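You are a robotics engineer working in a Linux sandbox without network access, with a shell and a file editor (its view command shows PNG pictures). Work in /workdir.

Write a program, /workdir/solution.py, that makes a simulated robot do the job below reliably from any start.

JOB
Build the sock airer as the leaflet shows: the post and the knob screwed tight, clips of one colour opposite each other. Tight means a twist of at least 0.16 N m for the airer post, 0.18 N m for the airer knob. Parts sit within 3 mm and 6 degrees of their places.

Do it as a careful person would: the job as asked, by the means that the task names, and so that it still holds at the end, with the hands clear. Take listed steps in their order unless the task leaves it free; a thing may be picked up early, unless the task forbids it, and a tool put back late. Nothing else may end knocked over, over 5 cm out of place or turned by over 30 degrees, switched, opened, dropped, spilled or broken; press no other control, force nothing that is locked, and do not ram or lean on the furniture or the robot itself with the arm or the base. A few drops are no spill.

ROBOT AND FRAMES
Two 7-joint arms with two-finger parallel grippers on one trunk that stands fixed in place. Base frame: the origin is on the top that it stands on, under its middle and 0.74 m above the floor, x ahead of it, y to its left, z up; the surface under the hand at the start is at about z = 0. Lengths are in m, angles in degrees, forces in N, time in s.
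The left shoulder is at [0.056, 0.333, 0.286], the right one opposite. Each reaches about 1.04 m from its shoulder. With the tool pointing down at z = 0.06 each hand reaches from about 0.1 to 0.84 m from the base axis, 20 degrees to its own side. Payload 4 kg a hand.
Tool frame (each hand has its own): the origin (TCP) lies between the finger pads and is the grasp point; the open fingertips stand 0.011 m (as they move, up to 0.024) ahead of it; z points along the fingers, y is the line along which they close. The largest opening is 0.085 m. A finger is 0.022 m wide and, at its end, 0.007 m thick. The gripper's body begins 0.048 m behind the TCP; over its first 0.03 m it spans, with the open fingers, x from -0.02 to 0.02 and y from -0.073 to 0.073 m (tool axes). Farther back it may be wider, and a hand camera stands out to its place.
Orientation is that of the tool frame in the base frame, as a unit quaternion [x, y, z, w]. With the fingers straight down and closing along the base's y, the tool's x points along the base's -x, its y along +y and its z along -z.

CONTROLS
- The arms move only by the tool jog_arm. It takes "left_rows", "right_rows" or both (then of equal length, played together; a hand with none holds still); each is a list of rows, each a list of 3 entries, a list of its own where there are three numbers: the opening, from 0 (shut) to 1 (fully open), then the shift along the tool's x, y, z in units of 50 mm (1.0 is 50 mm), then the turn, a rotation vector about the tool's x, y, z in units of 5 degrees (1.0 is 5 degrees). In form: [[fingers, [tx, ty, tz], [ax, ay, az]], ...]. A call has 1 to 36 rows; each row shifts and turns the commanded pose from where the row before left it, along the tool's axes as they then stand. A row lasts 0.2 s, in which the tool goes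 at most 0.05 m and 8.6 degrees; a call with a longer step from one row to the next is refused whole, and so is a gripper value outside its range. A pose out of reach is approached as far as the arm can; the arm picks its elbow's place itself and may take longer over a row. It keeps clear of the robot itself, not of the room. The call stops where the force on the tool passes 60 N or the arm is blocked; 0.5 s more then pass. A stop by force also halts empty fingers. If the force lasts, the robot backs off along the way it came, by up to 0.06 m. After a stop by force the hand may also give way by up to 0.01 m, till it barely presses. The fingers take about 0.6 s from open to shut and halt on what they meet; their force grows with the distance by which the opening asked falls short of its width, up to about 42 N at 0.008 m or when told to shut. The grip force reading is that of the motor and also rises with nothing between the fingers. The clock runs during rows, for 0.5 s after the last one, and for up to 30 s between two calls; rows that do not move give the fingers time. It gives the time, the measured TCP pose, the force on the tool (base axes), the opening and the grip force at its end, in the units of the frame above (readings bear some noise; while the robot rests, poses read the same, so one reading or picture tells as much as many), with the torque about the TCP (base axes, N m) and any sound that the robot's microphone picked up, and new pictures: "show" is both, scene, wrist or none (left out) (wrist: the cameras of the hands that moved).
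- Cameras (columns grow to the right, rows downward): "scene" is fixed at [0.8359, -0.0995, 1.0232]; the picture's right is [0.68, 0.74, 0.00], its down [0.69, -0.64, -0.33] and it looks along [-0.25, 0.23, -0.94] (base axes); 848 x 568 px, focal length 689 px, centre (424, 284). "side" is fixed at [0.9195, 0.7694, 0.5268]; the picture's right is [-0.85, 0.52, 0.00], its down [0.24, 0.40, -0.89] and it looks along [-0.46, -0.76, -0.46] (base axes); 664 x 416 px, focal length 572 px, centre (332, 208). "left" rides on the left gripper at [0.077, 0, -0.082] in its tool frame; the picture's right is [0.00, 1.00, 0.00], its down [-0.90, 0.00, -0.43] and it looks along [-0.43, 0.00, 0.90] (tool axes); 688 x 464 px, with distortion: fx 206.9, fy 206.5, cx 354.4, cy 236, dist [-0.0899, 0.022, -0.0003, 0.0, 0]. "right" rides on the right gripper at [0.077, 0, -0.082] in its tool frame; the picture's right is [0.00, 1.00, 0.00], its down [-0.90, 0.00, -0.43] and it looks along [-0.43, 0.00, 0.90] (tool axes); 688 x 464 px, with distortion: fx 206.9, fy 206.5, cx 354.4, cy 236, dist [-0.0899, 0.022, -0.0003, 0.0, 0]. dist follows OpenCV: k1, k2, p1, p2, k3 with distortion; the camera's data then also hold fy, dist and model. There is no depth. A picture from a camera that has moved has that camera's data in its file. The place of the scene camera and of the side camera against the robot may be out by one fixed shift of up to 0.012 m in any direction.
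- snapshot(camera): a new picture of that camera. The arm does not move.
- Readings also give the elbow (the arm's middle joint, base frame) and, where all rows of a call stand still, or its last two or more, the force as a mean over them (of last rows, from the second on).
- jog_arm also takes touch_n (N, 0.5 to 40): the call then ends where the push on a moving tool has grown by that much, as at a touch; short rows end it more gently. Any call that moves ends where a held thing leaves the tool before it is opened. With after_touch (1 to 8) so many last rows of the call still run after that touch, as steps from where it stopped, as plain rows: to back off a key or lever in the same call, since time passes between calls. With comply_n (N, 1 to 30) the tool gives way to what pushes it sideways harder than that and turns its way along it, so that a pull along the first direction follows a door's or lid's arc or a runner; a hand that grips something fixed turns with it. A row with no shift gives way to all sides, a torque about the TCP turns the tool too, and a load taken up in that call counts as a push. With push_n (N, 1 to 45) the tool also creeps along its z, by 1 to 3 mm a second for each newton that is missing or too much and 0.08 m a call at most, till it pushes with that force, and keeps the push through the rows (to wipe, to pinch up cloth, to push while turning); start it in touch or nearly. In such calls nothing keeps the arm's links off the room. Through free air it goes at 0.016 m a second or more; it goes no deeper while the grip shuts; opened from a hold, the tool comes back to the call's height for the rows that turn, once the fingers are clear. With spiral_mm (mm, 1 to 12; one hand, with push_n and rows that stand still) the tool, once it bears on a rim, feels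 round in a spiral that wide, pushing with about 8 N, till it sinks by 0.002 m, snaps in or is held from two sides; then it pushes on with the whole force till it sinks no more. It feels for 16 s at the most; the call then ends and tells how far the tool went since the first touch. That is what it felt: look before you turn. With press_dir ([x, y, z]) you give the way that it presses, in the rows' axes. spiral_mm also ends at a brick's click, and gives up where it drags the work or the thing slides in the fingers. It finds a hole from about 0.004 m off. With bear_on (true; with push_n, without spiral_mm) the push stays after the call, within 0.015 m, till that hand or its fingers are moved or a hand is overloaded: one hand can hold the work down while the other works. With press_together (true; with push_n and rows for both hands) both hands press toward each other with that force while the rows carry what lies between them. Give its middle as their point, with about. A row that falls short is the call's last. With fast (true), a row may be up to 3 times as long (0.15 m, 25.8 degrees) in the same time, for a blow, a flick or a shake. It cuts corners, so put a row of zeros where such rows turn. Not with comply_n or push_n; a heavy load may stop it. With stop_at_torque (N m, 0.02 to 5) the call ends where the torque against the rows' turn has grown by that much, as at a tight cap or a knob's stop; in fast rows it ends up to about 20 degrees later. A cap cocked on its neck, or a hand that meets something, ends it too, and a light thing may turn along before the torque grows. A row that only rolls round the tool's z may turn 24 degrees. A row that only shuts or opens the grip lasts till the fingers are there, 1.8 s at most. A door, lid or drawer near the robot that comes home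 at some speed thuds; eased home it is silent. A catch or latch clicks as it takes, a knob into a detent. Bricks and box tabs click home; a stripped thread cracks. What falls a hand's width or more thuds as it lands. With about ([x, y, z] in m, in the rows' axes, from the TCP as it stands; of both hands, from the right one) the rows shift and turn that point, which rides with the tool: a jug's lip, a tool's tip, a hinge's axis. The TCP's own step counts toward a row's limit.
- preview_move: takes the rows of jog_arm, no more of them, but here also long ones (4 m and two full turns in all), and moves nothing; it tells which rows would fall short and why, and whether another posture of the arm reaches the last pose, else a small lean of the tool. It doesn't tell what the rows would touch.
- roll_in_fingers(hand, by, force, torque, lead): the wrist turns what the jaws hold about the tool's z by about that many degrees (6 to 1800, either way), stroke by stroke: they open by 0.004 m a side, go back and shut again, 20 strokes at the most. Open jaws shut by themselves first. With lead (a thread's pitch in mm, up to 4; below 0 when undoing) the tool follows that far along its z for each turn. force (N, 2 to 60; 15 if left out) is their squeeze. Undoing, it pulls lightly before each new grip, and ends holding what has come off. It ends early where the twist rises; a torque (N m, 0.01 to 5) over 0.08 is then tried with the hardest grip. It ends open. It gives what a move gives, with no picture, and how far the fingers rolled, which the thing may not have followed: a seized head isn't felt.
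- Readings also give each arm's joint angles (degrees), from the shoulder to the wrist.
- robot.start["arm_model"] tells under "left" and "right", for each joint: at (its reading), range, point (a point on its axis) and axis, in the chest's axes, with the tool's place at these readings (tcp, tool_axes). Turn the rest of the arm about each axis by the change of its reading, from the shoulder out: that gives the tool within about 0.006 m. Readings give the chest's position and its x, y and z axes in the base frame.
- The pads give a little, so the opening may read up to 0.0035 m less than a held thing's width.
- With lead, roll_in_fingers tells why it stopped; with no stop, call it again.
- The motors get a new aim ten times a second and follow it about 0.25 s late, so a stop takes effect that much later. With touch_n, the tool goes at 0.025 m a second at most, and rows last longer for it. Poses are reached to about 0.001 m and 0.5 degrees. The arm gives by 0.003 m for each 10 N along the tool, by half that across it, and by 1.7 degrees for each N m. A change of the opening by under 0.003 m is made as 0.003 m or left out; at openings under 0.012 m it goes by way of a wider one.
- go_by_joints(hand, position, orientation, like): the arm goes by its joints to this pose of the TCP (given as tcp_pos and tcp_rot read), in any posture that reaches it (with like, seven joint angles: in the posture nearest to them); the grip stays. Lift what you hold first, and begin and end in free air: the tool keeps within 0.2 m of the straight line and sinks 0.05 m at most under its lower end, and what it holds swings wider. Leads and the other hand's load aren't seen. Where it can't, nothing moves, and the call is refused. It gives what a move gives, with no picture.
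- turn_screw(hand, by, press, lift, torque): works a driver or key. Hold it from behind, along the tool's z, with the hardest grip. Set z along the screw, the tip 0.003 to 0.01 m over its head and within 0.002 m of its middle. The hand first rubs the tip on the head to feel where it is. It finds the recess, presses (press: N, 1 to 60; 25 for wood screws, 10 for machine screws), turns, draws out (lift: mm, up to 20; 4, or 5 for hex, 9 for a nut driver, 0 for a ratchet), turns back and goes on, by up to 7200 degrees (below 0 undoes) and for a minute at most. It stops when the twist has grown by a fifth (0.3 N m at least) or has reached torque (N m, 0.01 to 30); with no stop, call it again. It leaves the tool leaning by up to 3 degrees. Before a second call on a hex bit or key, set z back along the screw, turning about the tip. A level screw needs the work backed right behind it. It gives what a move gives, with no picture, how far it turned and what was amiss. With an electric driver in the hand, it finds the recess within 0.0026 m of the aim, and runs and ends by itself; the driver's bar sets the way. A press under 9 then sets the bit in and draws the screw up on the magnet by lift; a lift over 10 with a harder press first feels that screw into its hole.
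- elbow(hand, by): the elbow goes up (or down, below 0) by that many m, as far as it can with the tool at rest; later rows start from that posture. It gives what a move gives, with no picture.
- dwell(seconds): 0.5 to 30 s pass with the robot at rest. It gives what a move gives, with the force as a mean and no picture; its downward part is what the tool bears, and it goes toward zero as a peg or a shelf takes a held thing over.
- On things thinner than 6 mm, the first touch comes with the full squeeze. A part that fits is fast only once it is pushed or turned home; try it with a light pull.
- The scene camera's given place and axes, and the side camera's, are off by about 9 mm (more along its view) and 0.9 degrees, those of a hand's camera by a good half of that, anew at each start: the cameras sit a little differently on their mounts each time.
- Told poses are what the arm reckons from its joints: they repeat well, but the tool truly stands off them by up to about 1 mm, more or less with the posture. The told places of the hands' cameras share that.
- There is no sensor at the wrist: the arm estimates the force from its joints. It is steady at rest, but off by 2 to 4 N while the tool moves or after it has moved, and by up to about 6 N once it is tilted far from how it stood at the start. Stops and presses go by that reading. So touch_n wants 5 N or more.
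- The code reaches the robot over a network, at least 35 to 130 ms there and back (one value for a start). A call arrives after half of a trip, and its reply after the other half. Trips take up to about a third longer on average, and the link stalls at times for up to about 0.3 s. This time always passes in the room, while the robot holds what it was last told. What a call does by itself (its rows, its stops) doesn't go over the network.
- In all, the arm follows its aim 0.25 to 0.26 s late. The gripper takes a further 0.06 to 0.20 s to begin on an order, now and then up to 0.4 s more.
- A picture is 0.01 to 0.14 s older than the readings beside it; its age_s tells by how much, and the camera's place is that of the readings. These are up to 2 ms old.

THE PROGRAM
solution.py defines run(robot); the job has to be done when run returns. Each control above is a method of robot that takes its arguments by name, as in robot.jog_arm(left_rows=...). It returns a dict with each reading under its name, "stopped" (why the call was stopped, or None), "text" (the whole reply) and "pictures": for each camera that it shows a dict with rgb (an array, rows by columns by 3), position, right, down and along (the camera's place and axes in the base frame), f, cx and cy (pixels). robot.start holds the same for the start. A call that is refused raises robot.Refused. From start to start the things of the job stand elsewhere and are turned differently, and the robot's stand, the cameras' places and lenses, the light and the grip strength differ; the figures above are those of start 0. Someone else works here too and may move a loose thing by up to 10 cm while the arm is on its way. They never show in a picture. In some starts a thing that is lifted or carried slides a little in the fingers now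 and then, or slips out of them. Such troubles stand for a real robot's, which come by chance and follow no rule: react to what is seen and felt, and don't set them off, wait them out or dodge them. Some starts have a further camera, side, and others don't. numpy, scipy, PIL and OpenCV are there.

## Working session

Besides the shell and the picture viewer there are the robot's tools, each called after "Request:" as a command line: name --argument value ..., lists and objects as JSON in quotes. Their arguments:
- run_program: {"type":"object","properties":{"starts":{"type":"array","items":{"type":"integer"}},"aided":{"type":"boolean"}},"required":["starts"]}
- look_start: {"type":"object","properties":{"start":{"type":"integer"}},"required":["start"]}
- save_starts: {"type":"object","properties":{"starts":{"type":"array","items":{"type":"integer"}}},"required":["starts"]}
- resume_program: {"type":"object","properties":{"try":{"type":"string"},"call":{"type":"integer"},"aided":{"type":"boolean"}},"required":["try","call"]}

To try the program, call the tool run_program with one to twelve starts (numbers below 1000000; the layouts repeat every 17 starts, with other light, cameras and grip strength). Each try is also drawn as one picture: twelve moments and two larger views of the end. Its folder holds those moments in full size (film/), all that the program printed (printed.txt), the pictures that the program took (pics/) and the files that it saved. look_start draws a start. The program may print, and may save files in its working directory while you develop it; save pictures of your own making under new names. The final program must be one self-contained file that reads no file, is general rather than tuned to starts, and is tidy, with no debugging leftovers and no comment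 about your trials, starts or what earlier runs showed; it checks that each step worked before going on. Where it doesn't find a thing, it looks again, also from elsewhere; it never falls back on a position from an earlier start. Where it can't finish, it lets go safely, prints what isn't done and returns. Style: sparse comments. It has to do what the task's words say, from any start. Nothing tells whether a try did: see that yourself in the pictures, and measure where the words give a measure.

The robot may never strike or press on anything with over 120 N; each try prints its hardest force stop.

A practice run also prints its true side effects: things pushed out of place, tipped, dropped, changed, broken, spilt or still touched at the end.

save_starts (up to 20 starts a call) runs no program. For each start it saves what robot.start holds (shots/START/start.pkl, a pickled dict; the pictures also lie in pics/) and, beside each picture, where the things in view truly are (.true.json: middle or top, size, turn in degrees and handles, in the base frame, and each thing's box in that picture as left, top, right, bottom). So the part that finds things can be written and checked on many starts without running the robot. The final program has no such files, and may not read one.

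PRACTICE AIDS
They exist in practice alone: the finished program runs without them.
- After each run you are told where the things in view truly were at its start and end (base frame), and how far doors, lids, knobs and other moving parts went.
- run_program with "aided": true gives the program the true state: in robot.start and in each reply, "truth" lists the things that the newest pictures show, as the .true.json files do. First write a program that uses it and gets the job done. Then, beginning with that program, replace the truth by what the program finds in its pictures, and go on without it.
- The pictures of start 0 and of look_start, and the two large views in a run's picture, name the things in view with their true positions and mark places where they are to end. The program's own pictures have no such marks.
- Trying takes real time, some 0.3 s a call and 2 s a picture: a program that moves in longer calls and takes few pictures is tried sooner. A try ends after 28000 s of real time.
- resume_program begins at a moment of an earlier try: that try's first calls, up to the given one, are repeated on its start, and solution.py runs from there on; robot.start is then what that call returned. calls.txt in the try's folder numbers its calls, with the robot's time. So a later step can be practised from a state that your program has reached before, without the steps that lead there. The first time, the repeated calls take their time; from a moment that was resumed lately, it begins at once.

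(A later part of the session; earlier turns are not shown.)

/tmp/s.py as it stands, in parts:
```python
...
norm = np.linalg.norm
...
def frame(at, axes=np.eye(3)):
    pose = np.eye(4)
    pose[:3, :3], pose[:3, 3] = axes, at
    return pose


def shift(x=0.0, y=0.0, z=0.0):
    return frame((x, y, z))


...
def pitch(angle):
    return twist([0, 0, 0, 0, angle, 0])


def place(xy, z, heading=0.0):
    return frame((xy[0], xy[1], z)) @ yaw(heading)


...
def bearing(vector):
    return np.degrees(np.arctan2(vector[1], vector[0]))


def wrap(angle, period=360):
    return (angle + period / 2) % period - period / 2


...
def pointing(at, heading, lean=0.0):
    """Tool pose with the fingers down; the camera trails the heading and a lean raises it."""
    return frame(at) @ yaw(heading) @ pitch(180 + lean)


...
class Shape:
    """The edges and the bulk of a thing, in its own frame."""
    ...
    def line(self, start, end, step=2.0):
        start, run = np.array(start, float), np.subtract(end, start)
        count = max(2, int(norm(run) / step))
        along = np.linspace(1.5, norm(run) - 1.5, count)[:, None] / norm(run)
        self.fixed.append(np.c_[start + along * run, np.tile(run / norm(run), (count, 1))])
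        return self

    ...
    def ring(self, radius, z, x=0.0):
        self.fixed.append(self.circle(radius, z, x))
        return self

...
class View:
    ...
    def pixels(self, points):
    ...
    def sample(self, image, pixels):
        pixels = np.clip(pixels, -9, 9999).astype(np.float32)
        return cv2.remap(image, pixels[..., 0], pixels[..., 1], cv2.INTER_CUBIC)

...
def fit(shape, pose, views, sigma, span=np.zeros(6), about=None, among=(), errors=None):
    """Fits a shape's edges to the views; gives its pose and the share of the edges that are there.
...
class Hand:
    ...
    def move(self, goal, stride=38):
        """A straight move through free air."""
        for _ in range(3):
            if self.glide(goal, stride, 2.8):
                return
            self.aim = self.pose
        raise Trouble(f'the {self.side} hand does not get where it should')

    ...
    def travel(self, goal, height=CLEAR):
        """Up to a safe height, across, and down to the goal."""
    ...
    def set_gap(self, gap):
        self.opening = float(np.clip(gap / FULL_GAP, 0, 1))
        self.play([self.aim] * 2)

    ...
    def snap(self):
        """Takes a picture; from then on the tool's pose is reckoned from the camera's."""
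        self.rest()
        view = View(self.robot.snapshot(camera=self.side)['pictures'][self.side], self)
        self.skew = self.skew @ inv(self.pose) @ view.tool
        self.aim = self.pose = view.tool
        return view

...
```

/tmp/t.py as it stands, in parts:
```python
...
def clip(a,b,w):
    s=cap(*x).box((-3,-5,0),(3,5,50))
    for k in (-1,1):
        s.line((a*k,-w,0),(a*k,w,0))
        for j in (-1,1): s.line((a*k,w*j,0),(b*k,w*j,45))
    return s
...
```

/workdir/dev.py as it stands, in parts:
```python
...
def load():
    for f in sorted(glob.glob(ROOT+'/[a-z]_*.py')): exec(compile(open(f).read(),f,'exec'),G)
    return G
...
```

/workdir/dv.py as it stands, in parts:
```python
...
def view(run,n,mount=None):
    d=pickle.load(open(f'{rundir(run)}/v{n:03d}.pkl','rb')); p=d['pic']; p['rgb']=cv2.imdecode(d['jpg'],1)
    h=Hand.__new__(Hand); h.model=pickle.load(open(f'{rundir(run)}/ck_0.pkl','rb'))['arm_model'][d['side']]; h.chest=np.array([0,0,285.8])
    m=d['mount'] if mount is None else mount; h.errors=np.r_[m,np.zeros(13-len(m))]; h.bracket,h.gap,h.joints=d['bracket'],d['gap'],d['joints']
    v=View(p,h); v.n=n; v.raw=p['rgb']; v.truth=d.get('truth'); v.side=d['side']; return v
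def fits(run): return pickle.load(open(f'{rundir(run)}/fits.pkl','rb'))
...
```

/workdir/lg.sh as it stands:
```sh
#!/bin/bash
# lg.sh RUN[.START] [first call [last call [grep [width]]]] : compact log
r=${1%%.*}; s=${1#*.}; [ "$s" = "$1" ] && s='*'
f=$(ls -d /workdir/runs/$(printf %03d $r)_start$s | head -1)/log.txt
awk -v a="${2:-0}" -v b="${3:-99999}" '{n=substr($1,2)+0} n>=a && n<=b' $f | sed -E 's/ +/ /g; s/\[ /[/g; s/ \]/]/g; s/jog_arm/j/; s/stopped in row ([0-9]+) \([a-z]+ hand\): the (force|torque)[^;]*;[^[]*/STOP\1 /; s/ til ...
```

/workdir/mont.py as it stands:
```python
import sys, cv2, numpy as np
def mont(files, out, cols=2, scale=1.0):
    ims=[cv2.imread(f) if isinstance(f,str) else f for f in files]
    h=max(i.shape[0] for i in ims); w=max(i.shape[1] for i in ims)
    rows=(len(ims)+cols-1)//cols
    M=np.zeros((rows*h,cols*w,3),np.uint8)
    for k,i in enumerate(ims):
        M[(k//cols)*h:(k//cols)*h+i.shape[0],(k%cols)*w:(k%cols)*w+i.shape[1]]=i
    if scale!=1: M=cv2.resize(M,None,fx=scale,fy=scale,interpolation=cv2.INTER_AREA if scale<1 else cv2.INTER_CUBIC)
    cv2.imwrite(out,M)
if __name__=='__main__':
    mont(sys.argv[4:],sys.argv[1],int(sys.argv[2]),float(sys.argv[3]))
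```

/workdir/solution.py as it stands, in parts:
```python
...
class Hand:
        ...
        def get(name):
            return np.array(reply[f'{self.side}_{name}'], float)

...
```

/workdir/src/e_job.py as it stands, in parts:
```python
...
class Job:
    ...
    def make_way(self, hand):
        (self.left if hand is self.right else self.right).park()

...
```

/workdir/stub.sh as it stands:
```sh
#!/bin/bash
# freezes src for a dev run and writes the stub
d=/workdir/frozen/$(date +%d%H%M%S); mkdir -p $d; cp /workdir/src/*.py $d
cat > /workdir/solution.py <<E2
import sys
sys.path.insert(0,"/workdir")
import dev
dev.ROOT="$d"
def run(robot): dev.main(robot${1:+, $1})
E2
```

View /workdir/view/a.png

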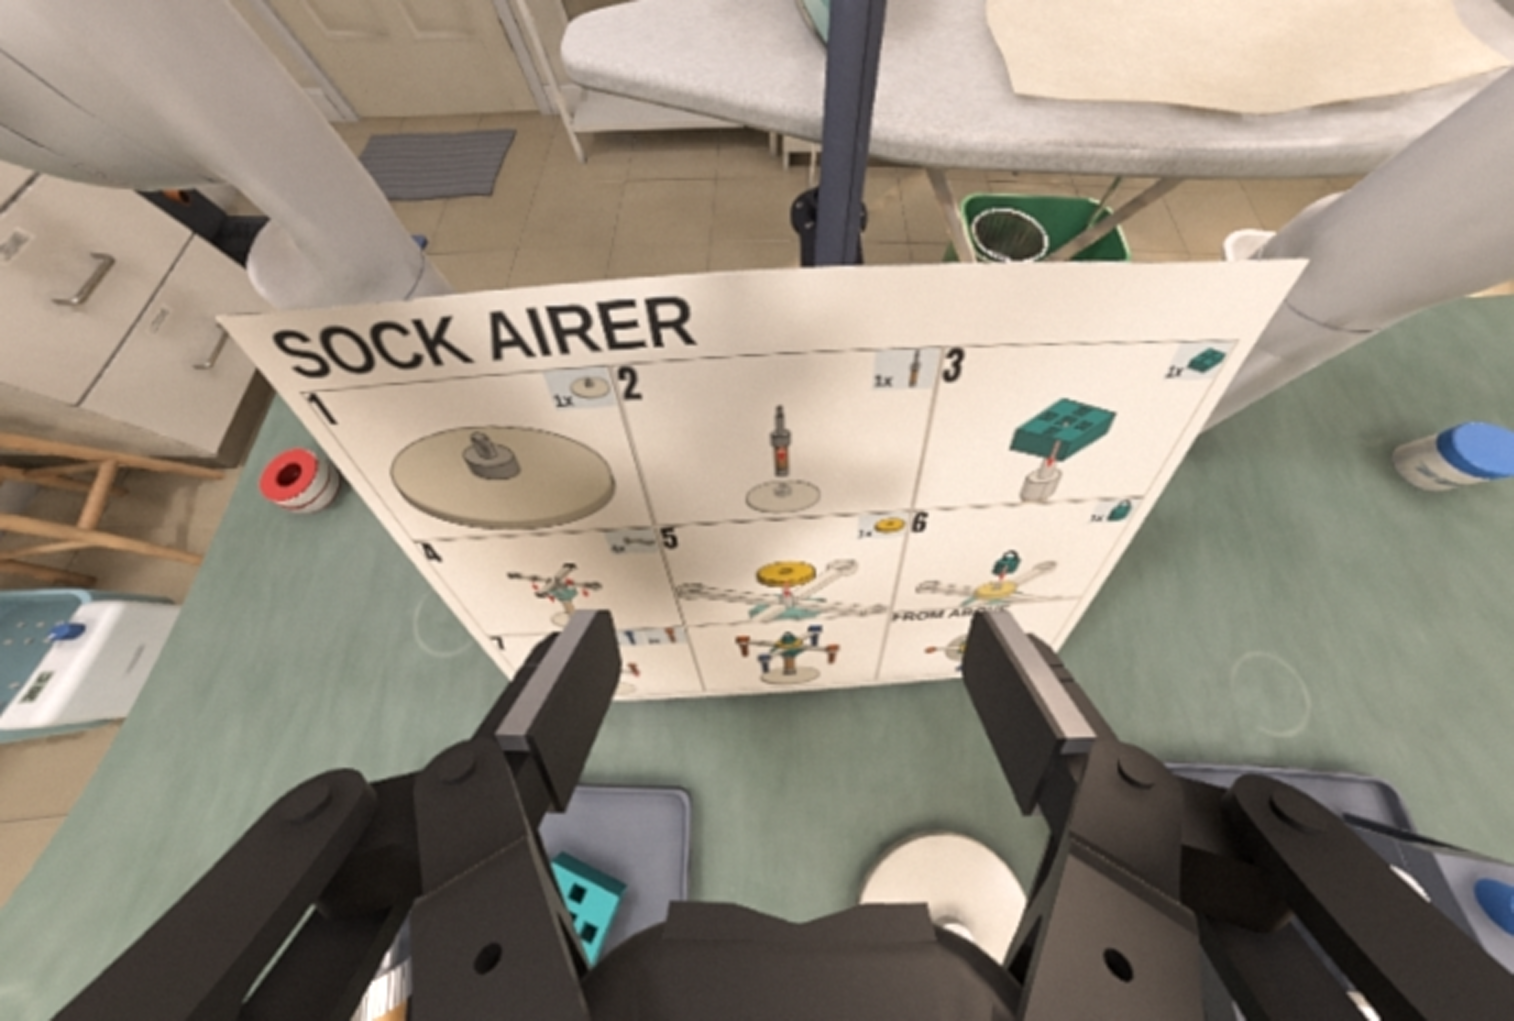

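```bash
cd /workdir; python3 - <<'E'
import json,glob,pickle,numpy as np
f=glob.glob('shots/0/pics/*scene*.true.json')[0]
t=json.load(open(f)); t=t if isinstance(t,list) else t.get('things',t)
for x in t:
    if isinstance(x,dict) and ('leaflet' in x['name'] or 'clip' in x['name'] or 'foot' in x['name']): print(x)
E
cat runs/003_start0/solution.py | head -40
```

```text
{'name': 'airer foot', 'centre': [0.487, 0.071, 0.021], 'size': [0.128, 0.128, 0.042], 'yaw': 154.0, 'tilt': 0, 'foot_top_z': [0.0, 0.042], 'box': [311, 244, 395, 323]}
{'name': 'orange sock clip', 'centre': [0.607, 0.364, 0.047], 'size': [0.026, 0.026, 0.078], 'yaw': 86.0, 'tilt': 0, 'foot_top_z': [0.008, 0.086], 'box': [540, 190, 558, 208]}
{'name': 'blue sock clip', 'centre': [0.495, 0.372, 0.047], 'size': [0.026, 0.026, 0.078], 'yaw': 86.0, 'tilt': 0, 'foot_top_z': [0.008, 0.086], 'box': [492, 139, 510, 157]}
{'name': 'orange sock clip', 'centre': [0.551, 0.368, 0.047], 'size': [0.026, 0.026, 0.078], 'yaw': 86.0, 'tilt': 0, 'foot_top_z': [0.008, 0.086], 'box': [516, 164, 534, 182]}
{'name': 'blue sock clip', 'centre': [0.439, 0.376, 0.047], 'size': [0.026, 0.026, 0.078], 'yaw': 86.0, 'tilt': 0, 'foot_top_z': [0.008, 0.086], 'box': [470, 114, 487, 132]}
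{'name': 'sock airer leaflet', 'centre': [0.223, -0.042, 0.133], 'size': [0.42, 0.193, 0.265], 'yaw': 94.0, 'tilt': 0, 'foot_top_z': [0.0, 0.265], 'box': [0, 2, 330, 344]}
import sys; sys.path.insert(0,'/workdir')
from devlib import *
def run(robot):
    d=Dev(robot)
    print([t['name'] for t in d.truth])
    foot=A(d.find('airer foot')[0]['centre']); post=A(d.find('airer post')[0]['centre']); hub=A(d.find('airer hub')[0]['centre']); knob=A(d.find('airer knob')[0]['centre'])
    disc=A(d.find('lock disc')[0]['centre'])
    def over(h,t,z,yaw=0,dx=0.03,name=None):
        R=down(yaw); d.go(h,A([t[0],t[1],z])+R@A([-dx,0,0]),R); d.snap(h,name)
    over('right',hub,0.15,0,0.0)
    over('right',hub,0.06,0,0.05,'hub')
    over('right',post,0.07,0,0.05,'post')
    over('right',knob,0.075,0,0.05,'knob')
    over('right',disc,0.06,0,0.05,'disc')
    over('right',foot,0.12,0,0.05)
    over('right',foot,0.07,0,0.05,'foot')
    over('right',foot,0.25,0,0.05)
    d.look('right',[0.223,-0.042,0.15],0.26,0,45,'leaf')
    print(d.last['text'])
    d.go('right',[0.5,-0.2,0.25],down())
    over('left',[0.52,0.27],0.13,0,0.05,'arms')
    over('left',[0.52,0.37],0.13,0,0.05,'clips')
    d.go('left',[0.68,0.3,0.2],down())
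    d.look('left',[0.6,0.31,0.05],0.2,0,50,'armside')
```

```bash
cd /workdir; cat >> dev.py <<'E'
def leaflet(job,w):
    g=type('g',(),G); hand=job.right; job.make_way(hand); hand.set_gap(0)
    for y in (-170,-30,95):
        hand.travel(g.pointing((440,y+70,120),90),200)
        for x,z in ((385,35),(360,22)):
            tool=g.frame((x,y+70,z))@g.pitch(28)@g.pointing((0,0,0),90)
            hand.move(tool,15); hand.snap()
        hand.move(g.shift(60,0,90)@hand.aim)
E
./stub.sh "0, -1, after=dev.leaflet"
```

```text
(no output)
```

Request:
run_program --starts '[0]' --aided true

```text
start 0: the program ran to its end; ended at 48 s after 32 calls; force stops 0; side effects: none; picture: runs/039_start0/film.png
truly, at the start (base frame, m): airer foot middle [0.487, 0.071, 0.021], turned 154.0 degrees; airer hub middle [0.474, -0.193, 0.014], turned -112.0 degrees; airer arm middle [0.599, 0.263, 0.07], turned 86.0 degrees; orange sock clip middle [0.607, 0.364, 0.047], turned 86.0 degrees; airer arm middle [0.543, 0.267, 0.07], turned 86.0 degrees; blue sock clip middle [0.495, 0.372, 0.047], turned 86.0 degrees; airer arm middle [0.487, 0.271, 0.07], turned 86.0 degrees; orange sock clip middle [0.551, 0.368, 0.047], turned 86.0 degrees; airer arm middle [0.432, 0.275, 0.07], turned 86.0 degrees; blue sock clip middle [0.439, 0.376, 0.047], turned 86.0 degrees; lock disc middle [0.584, -0.175, 0.009], turned 90.0 degrees; airer post middle [0.521, -0.313, 0.019], turned 11.0 degrees; airer knob middle [0.584, -0.275, 0.023], turned 90.0 degrees; airer arm tray middle [0.518, 0.31, 0.037], turned 86.0 degrees; airer post tray middle [0.524, -0.225, 0.009], turned 90.0 degrees; sock airer leaflet middle [0.223, -0.042, 0.133], turned 94.0 degrees
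truly, at the end (base frame, m): airer foot middle [0.487, 0.071, 0.021], turned 154.0 degrees; airer hub middle [0.474, -0.193, 0.014], turned -112.0 degrees; airer arm middle [0.599, 0.263, 0.07], turned 86.0 degrees; orange sock clip middle [0.607, 0.364, 0.047], turned 86.0 degrees; airer arm middle [0.543, 0.267, 0.07], turned 86.0 degrees; blue sock clip middle [0.495, 0.372, 0.047], turned 86.0 degrees; airer arm middle [0.487, 0.271, 0.07], turned 86.0 degrees; orange sock clip middle [0.551, 0.368, 0.047], turned 86.0 degrees; airer arm middle [0.432, 0.275, 0.07], turned 86.0 degrees; blue sock clip middle [0.439, 0.376, 0.047], turned 86.0 degrees; lock disc middle [0.584, -0.175, 0.009], turned 90.0 degrees; airer post middle [0.521, -0.313, 0.019], turned 11.0 degrees; airer knob middle [0.584, -0.275, 0.023], turned 90.0 degrees; airer arm tray middle [0.518, 0.31, 0.037], turned 86.0 degrees; sock airer leaflet middle [0.223, -0.042, 0.133], turned 94.0 degrees; airer post tray middle [0.524, -0.225, 0.009], turned 90.0 degrees

[32 t48 p6]     jog_arm r 4  [413.9 157.
```

```bash
cd /workdir; cp solution_038.py solution.py; python3 - <<'E'
import pickle,cv2,numpy as np
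ims=[cv2.imdecode(pickle.load(open(f'runs/039_start0/v{n:03d}.pkl','rb'))['jpg'],1)[...,::-1] for n in range(1,7)]
cv2.imwrite('view/a.png',np.vstack([np.hstack([np.rot90(i,1) for i in ims[k::2]]) for k in (0,1)]))
E
```

```text
(no output)
```

View /workdir/view/a.png

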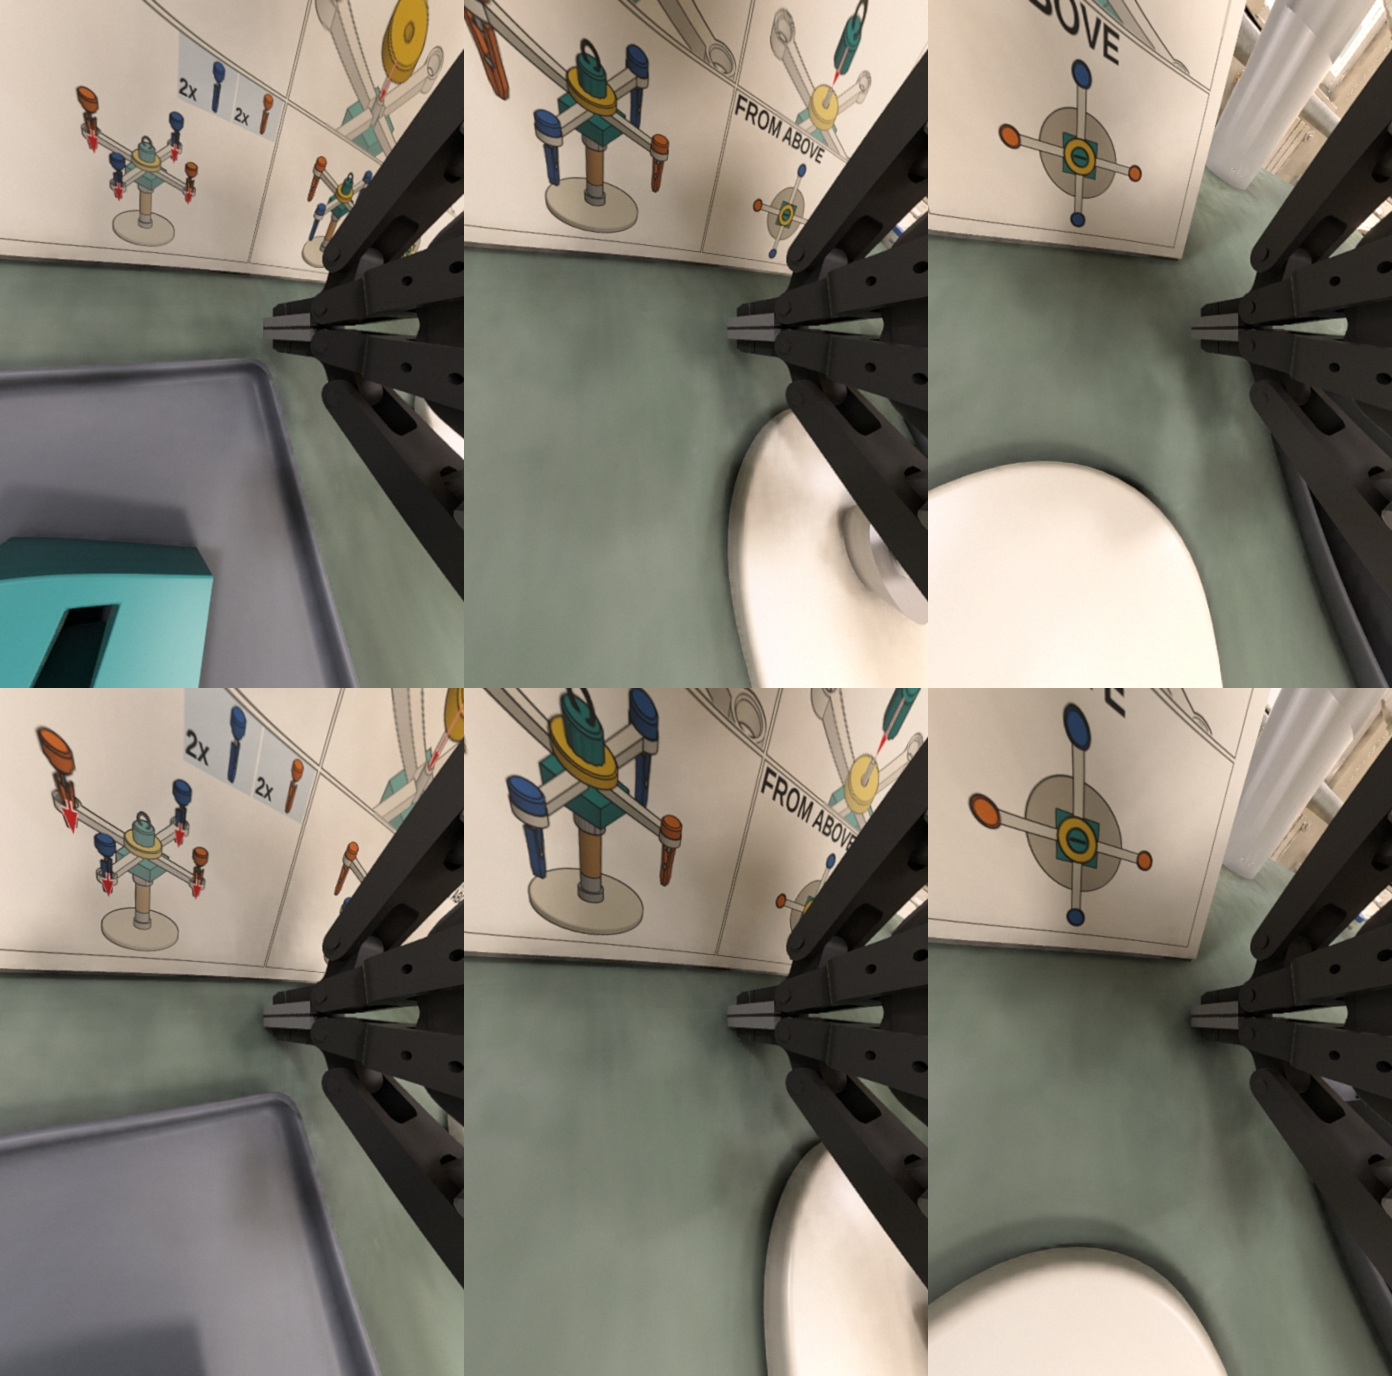

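```bash
cd /workdir; python3 - <<'E'
import pickle,cv2,numpy as np
ims=[np.rot90(cv2.imdecode(pickle.load(open(f'runs/039_start0/v{n:03d}.pkl','rb'))['jpg'],1)[...,::-1],1) for n in range(1,7)]
z=lambda i,x,y,w,h,f:cv2.resize(np.clip(i[y:y+h,x:x+w]*1.5,0,255).astype(np.uint8),None,fx=f,fy=f,interpolation=cv2.INTER_CUBIC)
a=z(ims[3],20,0,220,220,4); b=z(ims[2],0,0,220,220,4)
cv2.imwrite('view/a.png',np.hstack([a,b]))
E
```

```text
(no output)
```

View /workdir/view/a.png

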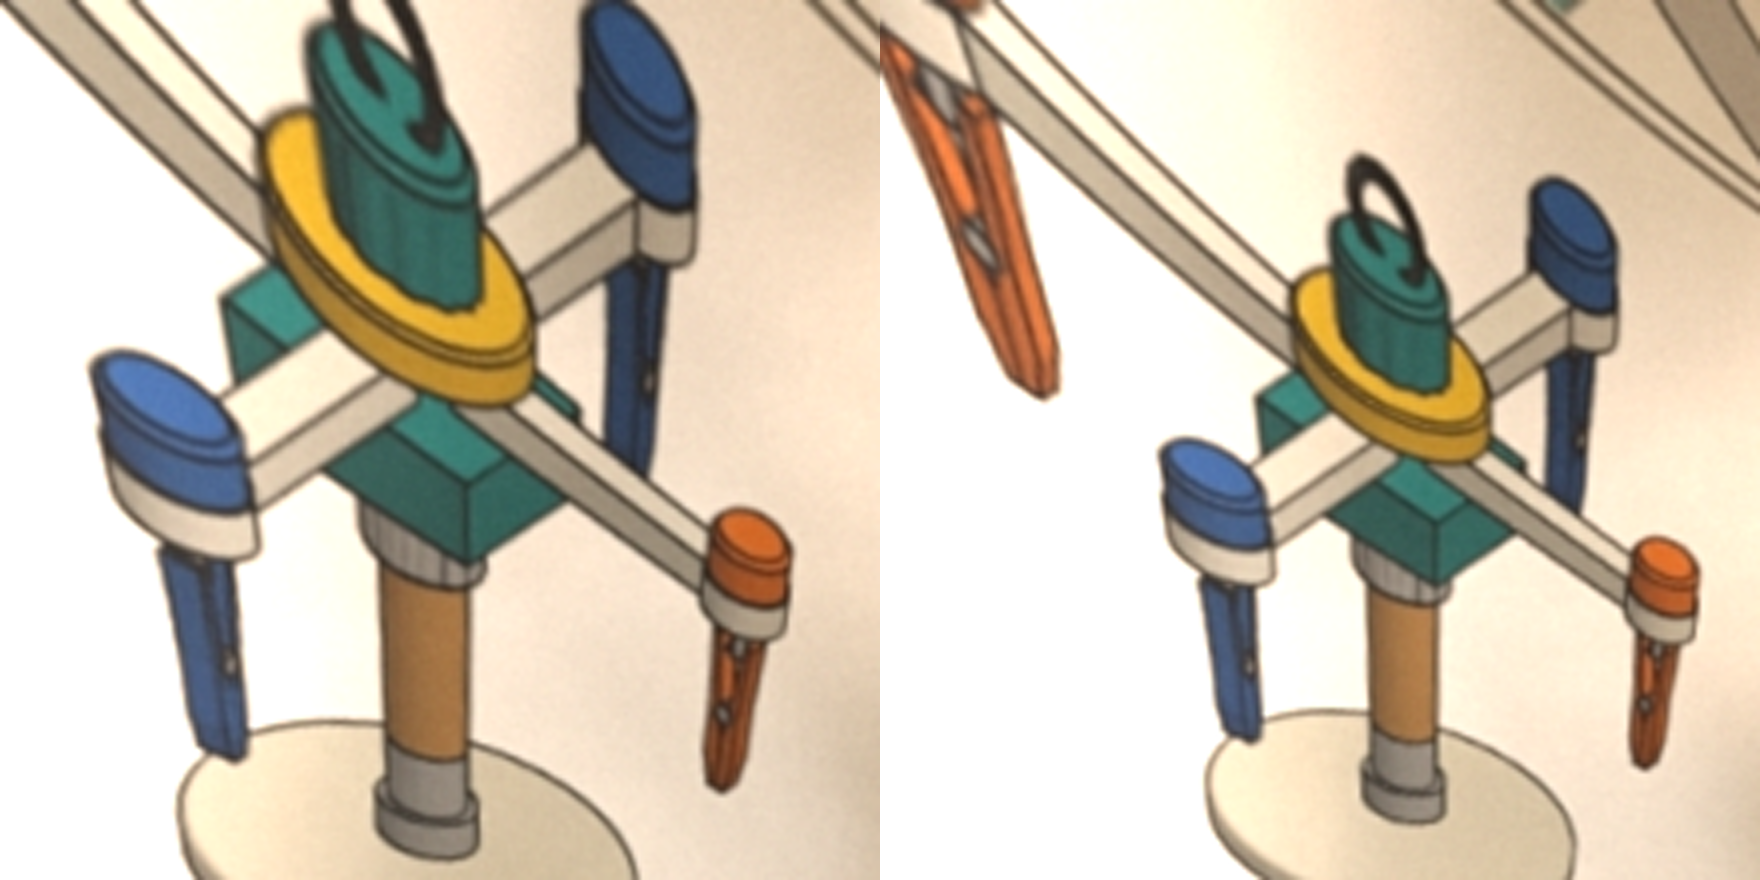

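```bash
cd /workdir; ./lg.sh 37.102 0 9999 'STEP 1[6-9]|fit CAP|fit CLIP' | head -40; cat dv.py
```

```text
[437 t824 p83] STEP 16 hanging clip 1
[445 t834 p85] fit CAP [85] 0.92 [494.7 372.09 7.88] hd 0.00 d [-0.3 1.09 -0.12 0. 0. 0.]
[450 t838 p86] fit CLIP [86] 0.63 [494.7 372.19 7.72] hd 90.00 d [0.1 -0.01 -0.16 0. 0. 0.]
[458 t851 p87] fit CLIP [87] 0.72 [578.57 175.89 217.] tilt 0.13 hd 95.82 d [-0.35 -0.01 -0.04 0.05 0.23 -0.06]
[458 t851 p87] fit CLIP [87] 0.75 [578.69 175. 215.54] tilt 1.31 hd 95.82 d [-1.24 -0.04 -1.49 -0.02 1.51 -0.06]
[458 t851 p87] fit CLIP [87] 0.75 [578.69 175. 215.54] tilt 1.31 hd 95.82 d [-1.24 -0.04 -1.49 -0.02 1.51 -0.06]
[463 t858 p88] fit CLIP [88] 0.72 [588.13 99.16 153.36] tilt 0.46 hd 95.80 d [0.23 -0.3 -0.03 -0.3 -0.16 -0.]
[463 t858 p88] fit CLIP [88] 0.69 [587.9 99.72 151.89] tilt 0.40 hd 95.81 d [0.81 -0.12 -1.5 -0.19 0.07 0.01]
[463 t858 p88] fit CLIP [88] 0.69 [587.9 99.72 151.89] tilt 0.40 hd 95.81 d [0.81 -0.12 -1.5 -0.19 0.07 0.01]
[466 t861 p89] fit CLIP [89] 0.73 [586.23 99.18 153.46] tilt 0.14 hd 95.30 d [-0.08 0.07 0.02 0.03 0.05 0.01]
[466 t861 p89] fit CLIP [89] 0.69 [586.03 99.62 152.13] tilt 0.21 hd 95.30 d [0.37 0.23 -1.31 0.13 0.3 0.]
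[466 t861 p89] fit CLIP [89] 0.69 [586.03 99.62 152.13] tilt 0.21 hd 95.30 d [0.37 0.23 -1.31 0.13 0.3 0.]
[472 t881 p90] fit CLIP [90] 0.69 [585.23 98.03 82.24] tilt 0.67 hd 95.54 d [0.03 0.82 -0.06 0.52 -0.11 -0.08]
[472 t881 p90] fit CLIP [90] 0.67 [585.18 98.41 81.5] tilt 0.81 hd 95.54 d [0.41 0.84 -0.8 0.63 0.09 -0.08]
[472 t881 p90] fit CLIP [90] 0.67 [585.18 98.41 81.5] tilt 0.81 hd 95.54 d [0.41 0.84 -0.8 0.63 0.09 -0.08]
[478 t888 p91] fit CLIP [91] 0.96 [586.77 98.71 79.68] tilt 0.18 hd 15.47 d [0.16 -0.17 -2.23 -0. 0.18 0.]
[478 t888 p91] STEP 17 hanging clip 2
[486 t898 p93] fit CAP [93] 1.00 [551.05 367.84 8.04] hd 0.00 d [0.55 -0.16 0.04 0. 0. 0.]
[491 t903 p94] fit CLIP [94] 0.63 [550.71 367.91 8.19] hd 90.00 d [0.07 0.34 0.15 0. 0. 0.]
[499 t914 p95] fit CLIP [95] 0.81 [450.34 246.8 218.23] tilt 0.33 hd 97.46 d [-0.63 -0.04 -0.07 -0.02 0.4 -0.02]
[499 t914 p95] fit CLIP [95] 0.82 [450.31 246.8 217.93] tilt 0.47 hd 97.43 d [-0.62 -0.01 -0.37 -0.03 0.54 -0.06]
[499 t914 p95] fit CLIP [95] 0.82 [450.31 246.8 217.93] tilt 0.47 hd 97.43 d [-0.62 -0.01 -0.37 -0.03 0.54 -0.06]
[504 t922 p96] fit CLIP [96] 0.75 [460.76 170.69 152.91] tilt 0.13 hd 98.01 d [0.05 -0.05 0.05 -0.04 -0.04 0.01]
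[504 t922 p96] fit CLIP [96] 0.75 [460.72 170.64 153.01] tilt 0.13 hd 98.01 d [0.01 0. 0.14 -0.01 -0.05 0.01]
[504 t922 p96] fit CLIP [96] 0.75 [460.72 170.64 153.01] tilt 0.13 hd 98.01 d [0.01 0. 0.14 -0.01 -0.05 0.01]
[510 t942 p97] fit CLIP [97] 0.78 [460.42 171.11 83.23] tilt 0.01 hd 97.98 d [-0.08 0.11 -0.1 0.06 0.11 -0.]
[510 t942 p97] fit CLIP [97] 0.77 [460.43 170.9 82.9] tilt 0.32 hd 97.98 d [-0.28 0.13 -0.43 0.08 0.42 0.]
[510 t942 p97] fit CLIP [97] 0.77 [460.43 170.9 82.9] tilt 0.32 hd 97.98 d [-0.28 0.13 -0.43 0.08 0.42 0.]
[516 t948 p98] fit CLIP [98] 0.54 [460.28 170.85 82.42] tilt 0.34 hd 105.18 d [0.09 -0.01 0.44 0.22 0.26 0.]
[516 t948 p98] STEP 18 hanging clip 3
[524 t958 p100] fit CAP [100] 0.96 [438.99 376.1 7.93] hd 0.00 d [-0.51 0.6 -0.07 0. 0. 0.]
[529 t962 p101] fit CLIP [101] 0.60 [438.88 376.31 7.66] hd 90.00 d [0.2 0.11 -0.26 0. 0. 0.]
[537 t974 p102] fit CLIP [102] 0.79 [403.57 118.85 216.72] tilt 0.68 hd 78.26 d [-0.4 -0.18 -0.59 -0.02 0.19 -0.05]
[537 t974 p102] fit CLIP [102] 0.79 [403.6 119.01 216.21] tilt 0.82 hd 78.27 d [-0.23 -0.18 -1.1 -0.03 0.32 -0.04]
[537 t974 p102] fit CLIP [102] 0.79 [403.6 119.01 216.21] tilt 0.82 hd 78.27 d [-0.23 -0.18 -1.1 -0.03 0.32 -0.04]
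[542 t982 p103] fit CLIP [103] 0.70 [388.06 45.12 152.77] tilt 0.32 hd 77.87 d [0.26 0.36 -0.33 0.24 -0.05 0.02]
[542 t982 p103] fit CLIP [103] 0.73 [388.08 45.42 152.21] tilt 0.27 hd 77.86 d [0.56 0.4 -0.89 0.25 0.01 0.01]
[542 t982 p103] fit CLIP [103] 0.73 [388.08 45.42 152.21] tilt 0.27 hd 77.86 d [0.56 0.4 -0.89 0.25 0.01 0.01]
[548 t1002 p104] fit CLIP [104] 0.62 [387.62 44.6 82.92] tilt 0.38 hd 78.17 d [-0.1 0.44 -0.03 0.28 0.07 -0.04]
[548 t1002 p104] fit CLIP [104] 0.63 [387.64 44.61 82.74] tilt 0.39 hd 78.18 d [-0.07 0.42 -0.22 0.26 0.17 -0.03]
import sys,pickle,glob,json,time
for _f in sorted(glob.glob('/workdir/src/[a-z]_*.py')): exec(compile(open(_f).read(),_f,'exec'))
from mont import mont
CROSS=cross_of(ARM_SEATS)
np.set_printoptions(precision=2,suppress=True,linewidth=200)
def snap(run,name,cam,mount=np.zeros(6)):
    r=pickle.load(open(f'/workdir/runs/{run}/snap_{name}.pkl','rb'))
    tool=frame(1000*np.array(r[cam+'_tcp_pos']),Rotation.from_quat(r[cam+'_tcp_rot']).as_matrix())
    return View(r['pictures'][cam],inv(tool)@camera_pose(r['pictures'][cam]),1000*r[cam+'_width'],mount)
def overlay(v,items,size=440,pad=12,among=()):
    P=np.concatenate([v.pixels(v.edges(s,p,among)[0]) for s,p in items]+[np.zeros((0,2))])
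    if not len(P): P=np.array([[0,0],[680,460.]])
    c=(P.min(0)+P.max(0))/2; h=(P.max(0)-P.min(0)).max()/2+pad; k=size/(2*h)
    M=np.array([[k,0,size/2-k*c[0]],[0,k,size/2-k*c[1]]])
    im=np.clip(cv2.warpAffine(v.rgb,M,(size,size),flags=cv2.INTER_CUBIC),0,255).astype(np.uint8)[:,:,::-1].copy()
    for p in P@M[:,:2].T+M[:,2]: cv2.circle(im,(int(p[0]*16),int(p[1]*16)),16,(0,0,255),-1,cv2.LINE_AA,4)
    return im
def merit(shape,pose,V,among=()):
    t=n=0
    for v in V:
        P,N=v.edges(shape,pose,among)
        if not len(P): continue
        f,w,_=v.trace(P,N,1.5); m=((v.pixels(P)-f)*N).sum(1); t+=(w*np.exp(-(m/.5)**2)).sum(); n+=len(P)
    return t/n
def tune(make,x,items,sigma,steps=(1,.5,.25,.12)):
    x=np.array(x,float); items=[list(i) for i in items]
    def f(x):
        s=make(*x); return np.mean([merit(s,fit(s,p,V,sigma)[0] if refit else p,V) for p,V in items])
    for st in steps:
        for rep in range(2):
            for i in items: i[0]=fit(make(*x),i[0],i[1],sigma)[0]
            refit=False; b=f(x)
            for k in range(len(x)):
                for d in(st,-st):
                    for _ in range(3):
                        y=x.copy(); y[k]+=d; c=f(y)
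                        if c>b: x,b=y,c
                        else: break
        print(st,x,round(b,3))
    return x,[i[0] for i in items]
def rundir(n):
    r,_,s=str(n).partition('.'); return glob.glob(f'/workdir/runs/{int(r):03d}_start{s or "*"}')[0]
def view(run,n,mount=None):
    d=pickle.load(open(f'{rundir(run)}/v{n:03d}.pkl','rb')); p=d['pic']; p['rgb']=cv2.imdecode(d['jpg'],1)
    h=Hand.__new__(Hand); h.model=pickle.load(open(f'{rundir(run)}/ck_0.pkl','rb'))['arm_model'][d['side']]; h.chest=np.array([0,0,285.8])
    m=d['mount'] if mount is None else mount; h.errors=np.r_[m,np.zeros(13-len(m))]; h.bracket,h.gap,h.joints=d['bracket'],d['gap'],d['joints']
    v=View(p,h); v.n=n; v.raw=p['rgb']; v.truth=d.get('truth'); v.side=d['side']; return v
def fits(run): return pickle.load(open(f'{rundir(run)}/fits.pkl','rb'))
def show(run,ns,cols=3,size=440,out='view/a.png',pad=25):
    F=fits(run); ims=[]
    for n in ns:
        v=view(run,abs(n)); L={}
        for name,vs,p,s,_ in F:
            if abs(n) in vs and (name not in L or s>=L[name][1]-.06): L[name]=(p,s)
        im=overlay(v,[(globals()[k],p) for k,(p,s) in L.items()] if n>0 else [],size,pad)
        cv2.putText(im,f'{abs(n)} '+' '.join(f'{k} {s:.2f}' for k,(p,s) in L.items()),(4,16),0,.5,(0,255,255),1); ims.append(im)
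    mont(ims,out,cols)
if __name__=='__main__': show(sys.argv[1],[int(a) for a in sys.argv[2:]])
```

```bash
cd /workdir; python3 - <<'E'
from dv import *
def plan(v,c,z,half=130,k=3):
    x,y=np.meshgrid(np.arange(-half,half,1/k)+c[0],np.arange(-half*.55,half*.55,1/k)+c[1])
    return np.clip(v.sample(v.rgb,v.pixels(np.dstack([x,y,z+0*x])))*1.4,0,255).astype(np.uint8)[...,::-1]
F=fits('37.102'); caps=[(vs[0],p) for n,vs,p,s,_ in F if n=='CAP']; print([(n,p[:3,3]) for n,p in caps])
ims=[]
for n,p in (caps[0],caps[3]):
    v=view('37.102',n); ims.append(np.hstack([plan(v,p[:2,3],74),plan(view('37.102',n-1),p[:2,3],74)]))
cv2.imwrite('view/a.png',np.vstack(ims))
E
```

```text
[(85, array([494.7 , 372.09,   7.88])), (93, array([551.05, 367.84,   8.04])), (100, array([438.99, 376.1 ,   7.93])), (107, array([606.65, 363.98,   8.04]))]
```

View /workdir/view/a.png

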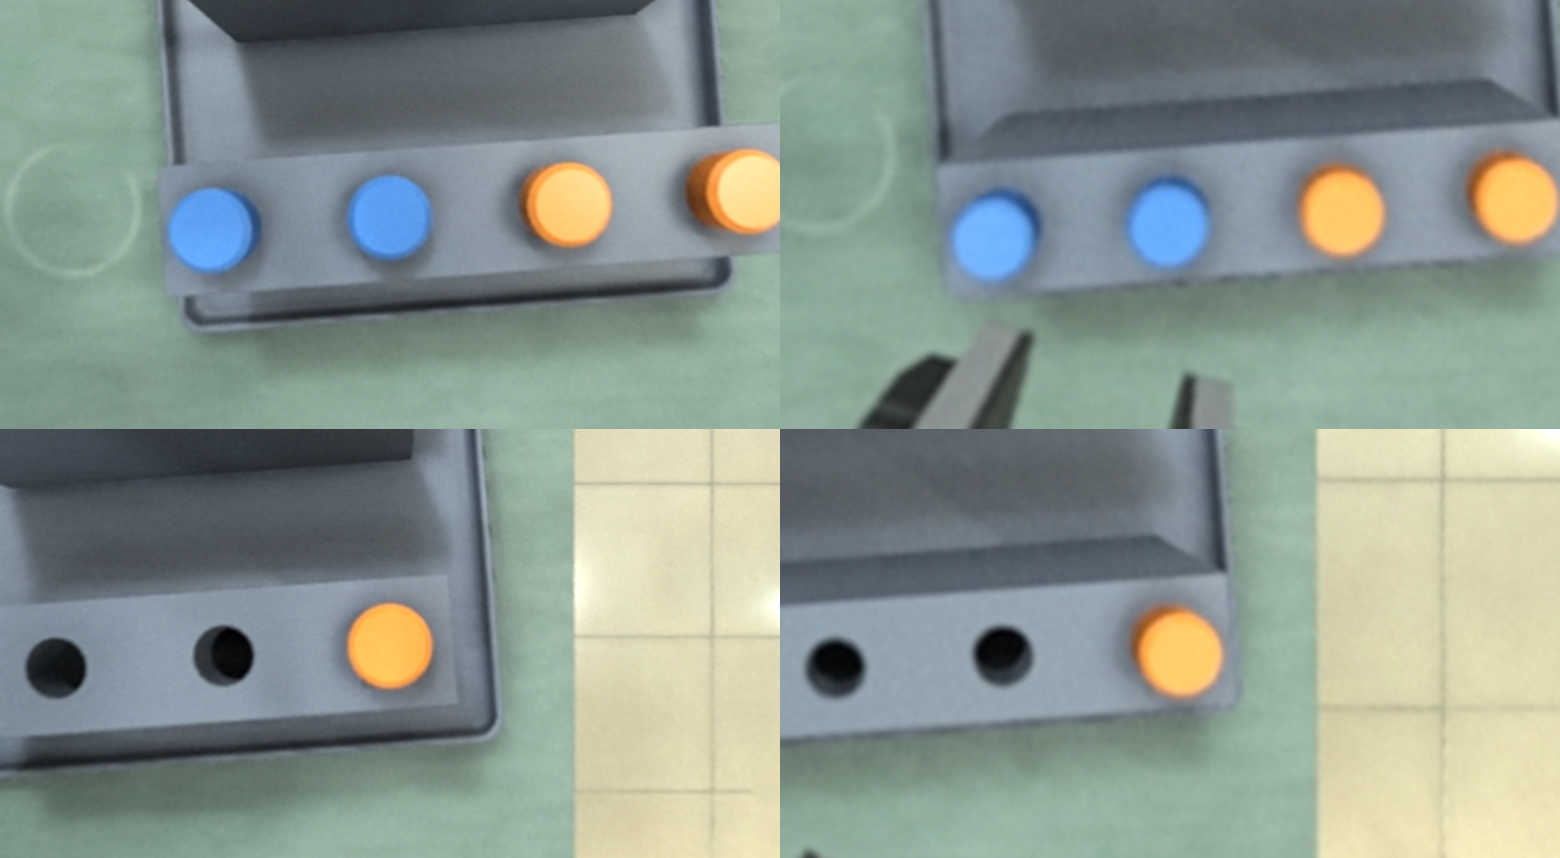

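```bash
cd /workdir; cat > t_rail.py <<'E'
from dv import *
def rail(w,r,L):
    s=Shape()
    for side in(-1,1): s.line((-L,w*side,66),(L,w*side,66)).ring(r,66,56*side).ring(11.3,78.5,56*side)
    return s
data=[]
for d in sorted(glob.glob('runs/03[467]_start*')):
    run=d[5:8]+'.'+d.split('start')[1]
    try: F=fits(run)
    except: continue
    for n,vs,p,s,_ in F:
        if n=='CAP' and s>.5:
            v=view(run,vs[0]); T=[t for t in v.truth if 'clip' in t['name'] and 'centre' in t and norm(np.array(t['centre'][:2])*1000-p[:2,3])<6]
            if T: data.append((run,v,p,T[0]['yaw']))
print(len(data))
for w,r,L in((21.5,10,70),(21,10,45),(22,10,45)):
    S=rail(w,r,L); E=[]; t=time.time()
    for run,v,p,y in data:
        q,s=fit(S,place(p[:2,3],p[2,3]),[v],(0.5,0.5,0,0,0,90),(0,0,0,0,0,90))
        E.append((wrap(bearing(q[:2,0])+90-y,180),s))
    E=np.array(E); print(w,r,L,'mean %.2f sd %.2f max %.1f'%(E[:,0].mean(),E[:,0].std(),abs(E[:,0]).max()),'support',np.percentile(E[:,1],[0,10,50,100]),(time.time()-t)/len(data),[(data[i][0],data[i][1].n,E[i].round(1)) for i in np.flatnonzero(abs(E[:,0])>1.5)])
E
python3 t_rail.py
```

```text
174
21.5 10 70 mean 0.07 sd 0.39 max 3.6 support [0.27 0.38 0.55 0.78] 0.05711312814690601 [('034.34', 107, array([3.6, 0.3]))]
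21 10 45 mean 0.15 sd 0.58 max 3.5 support [0.18 0.23 0.37 0.75] 0.04794315086013969 [('034.26', 86, array([-1.6,  0.2])), ('034.34', 107, array([3.5, 0.3])), ('034.34', 120, array([2.6, 0.5]))]
22 10 45 mean 0.09 sd 0.43 max 3.3 support [0.2  0.39 0.5  0.72] 0.04644676323594718 [('034.34', 107, array([3.3, 0.2])), ('034.34', 120, array([2.4, 0.6]))]
```

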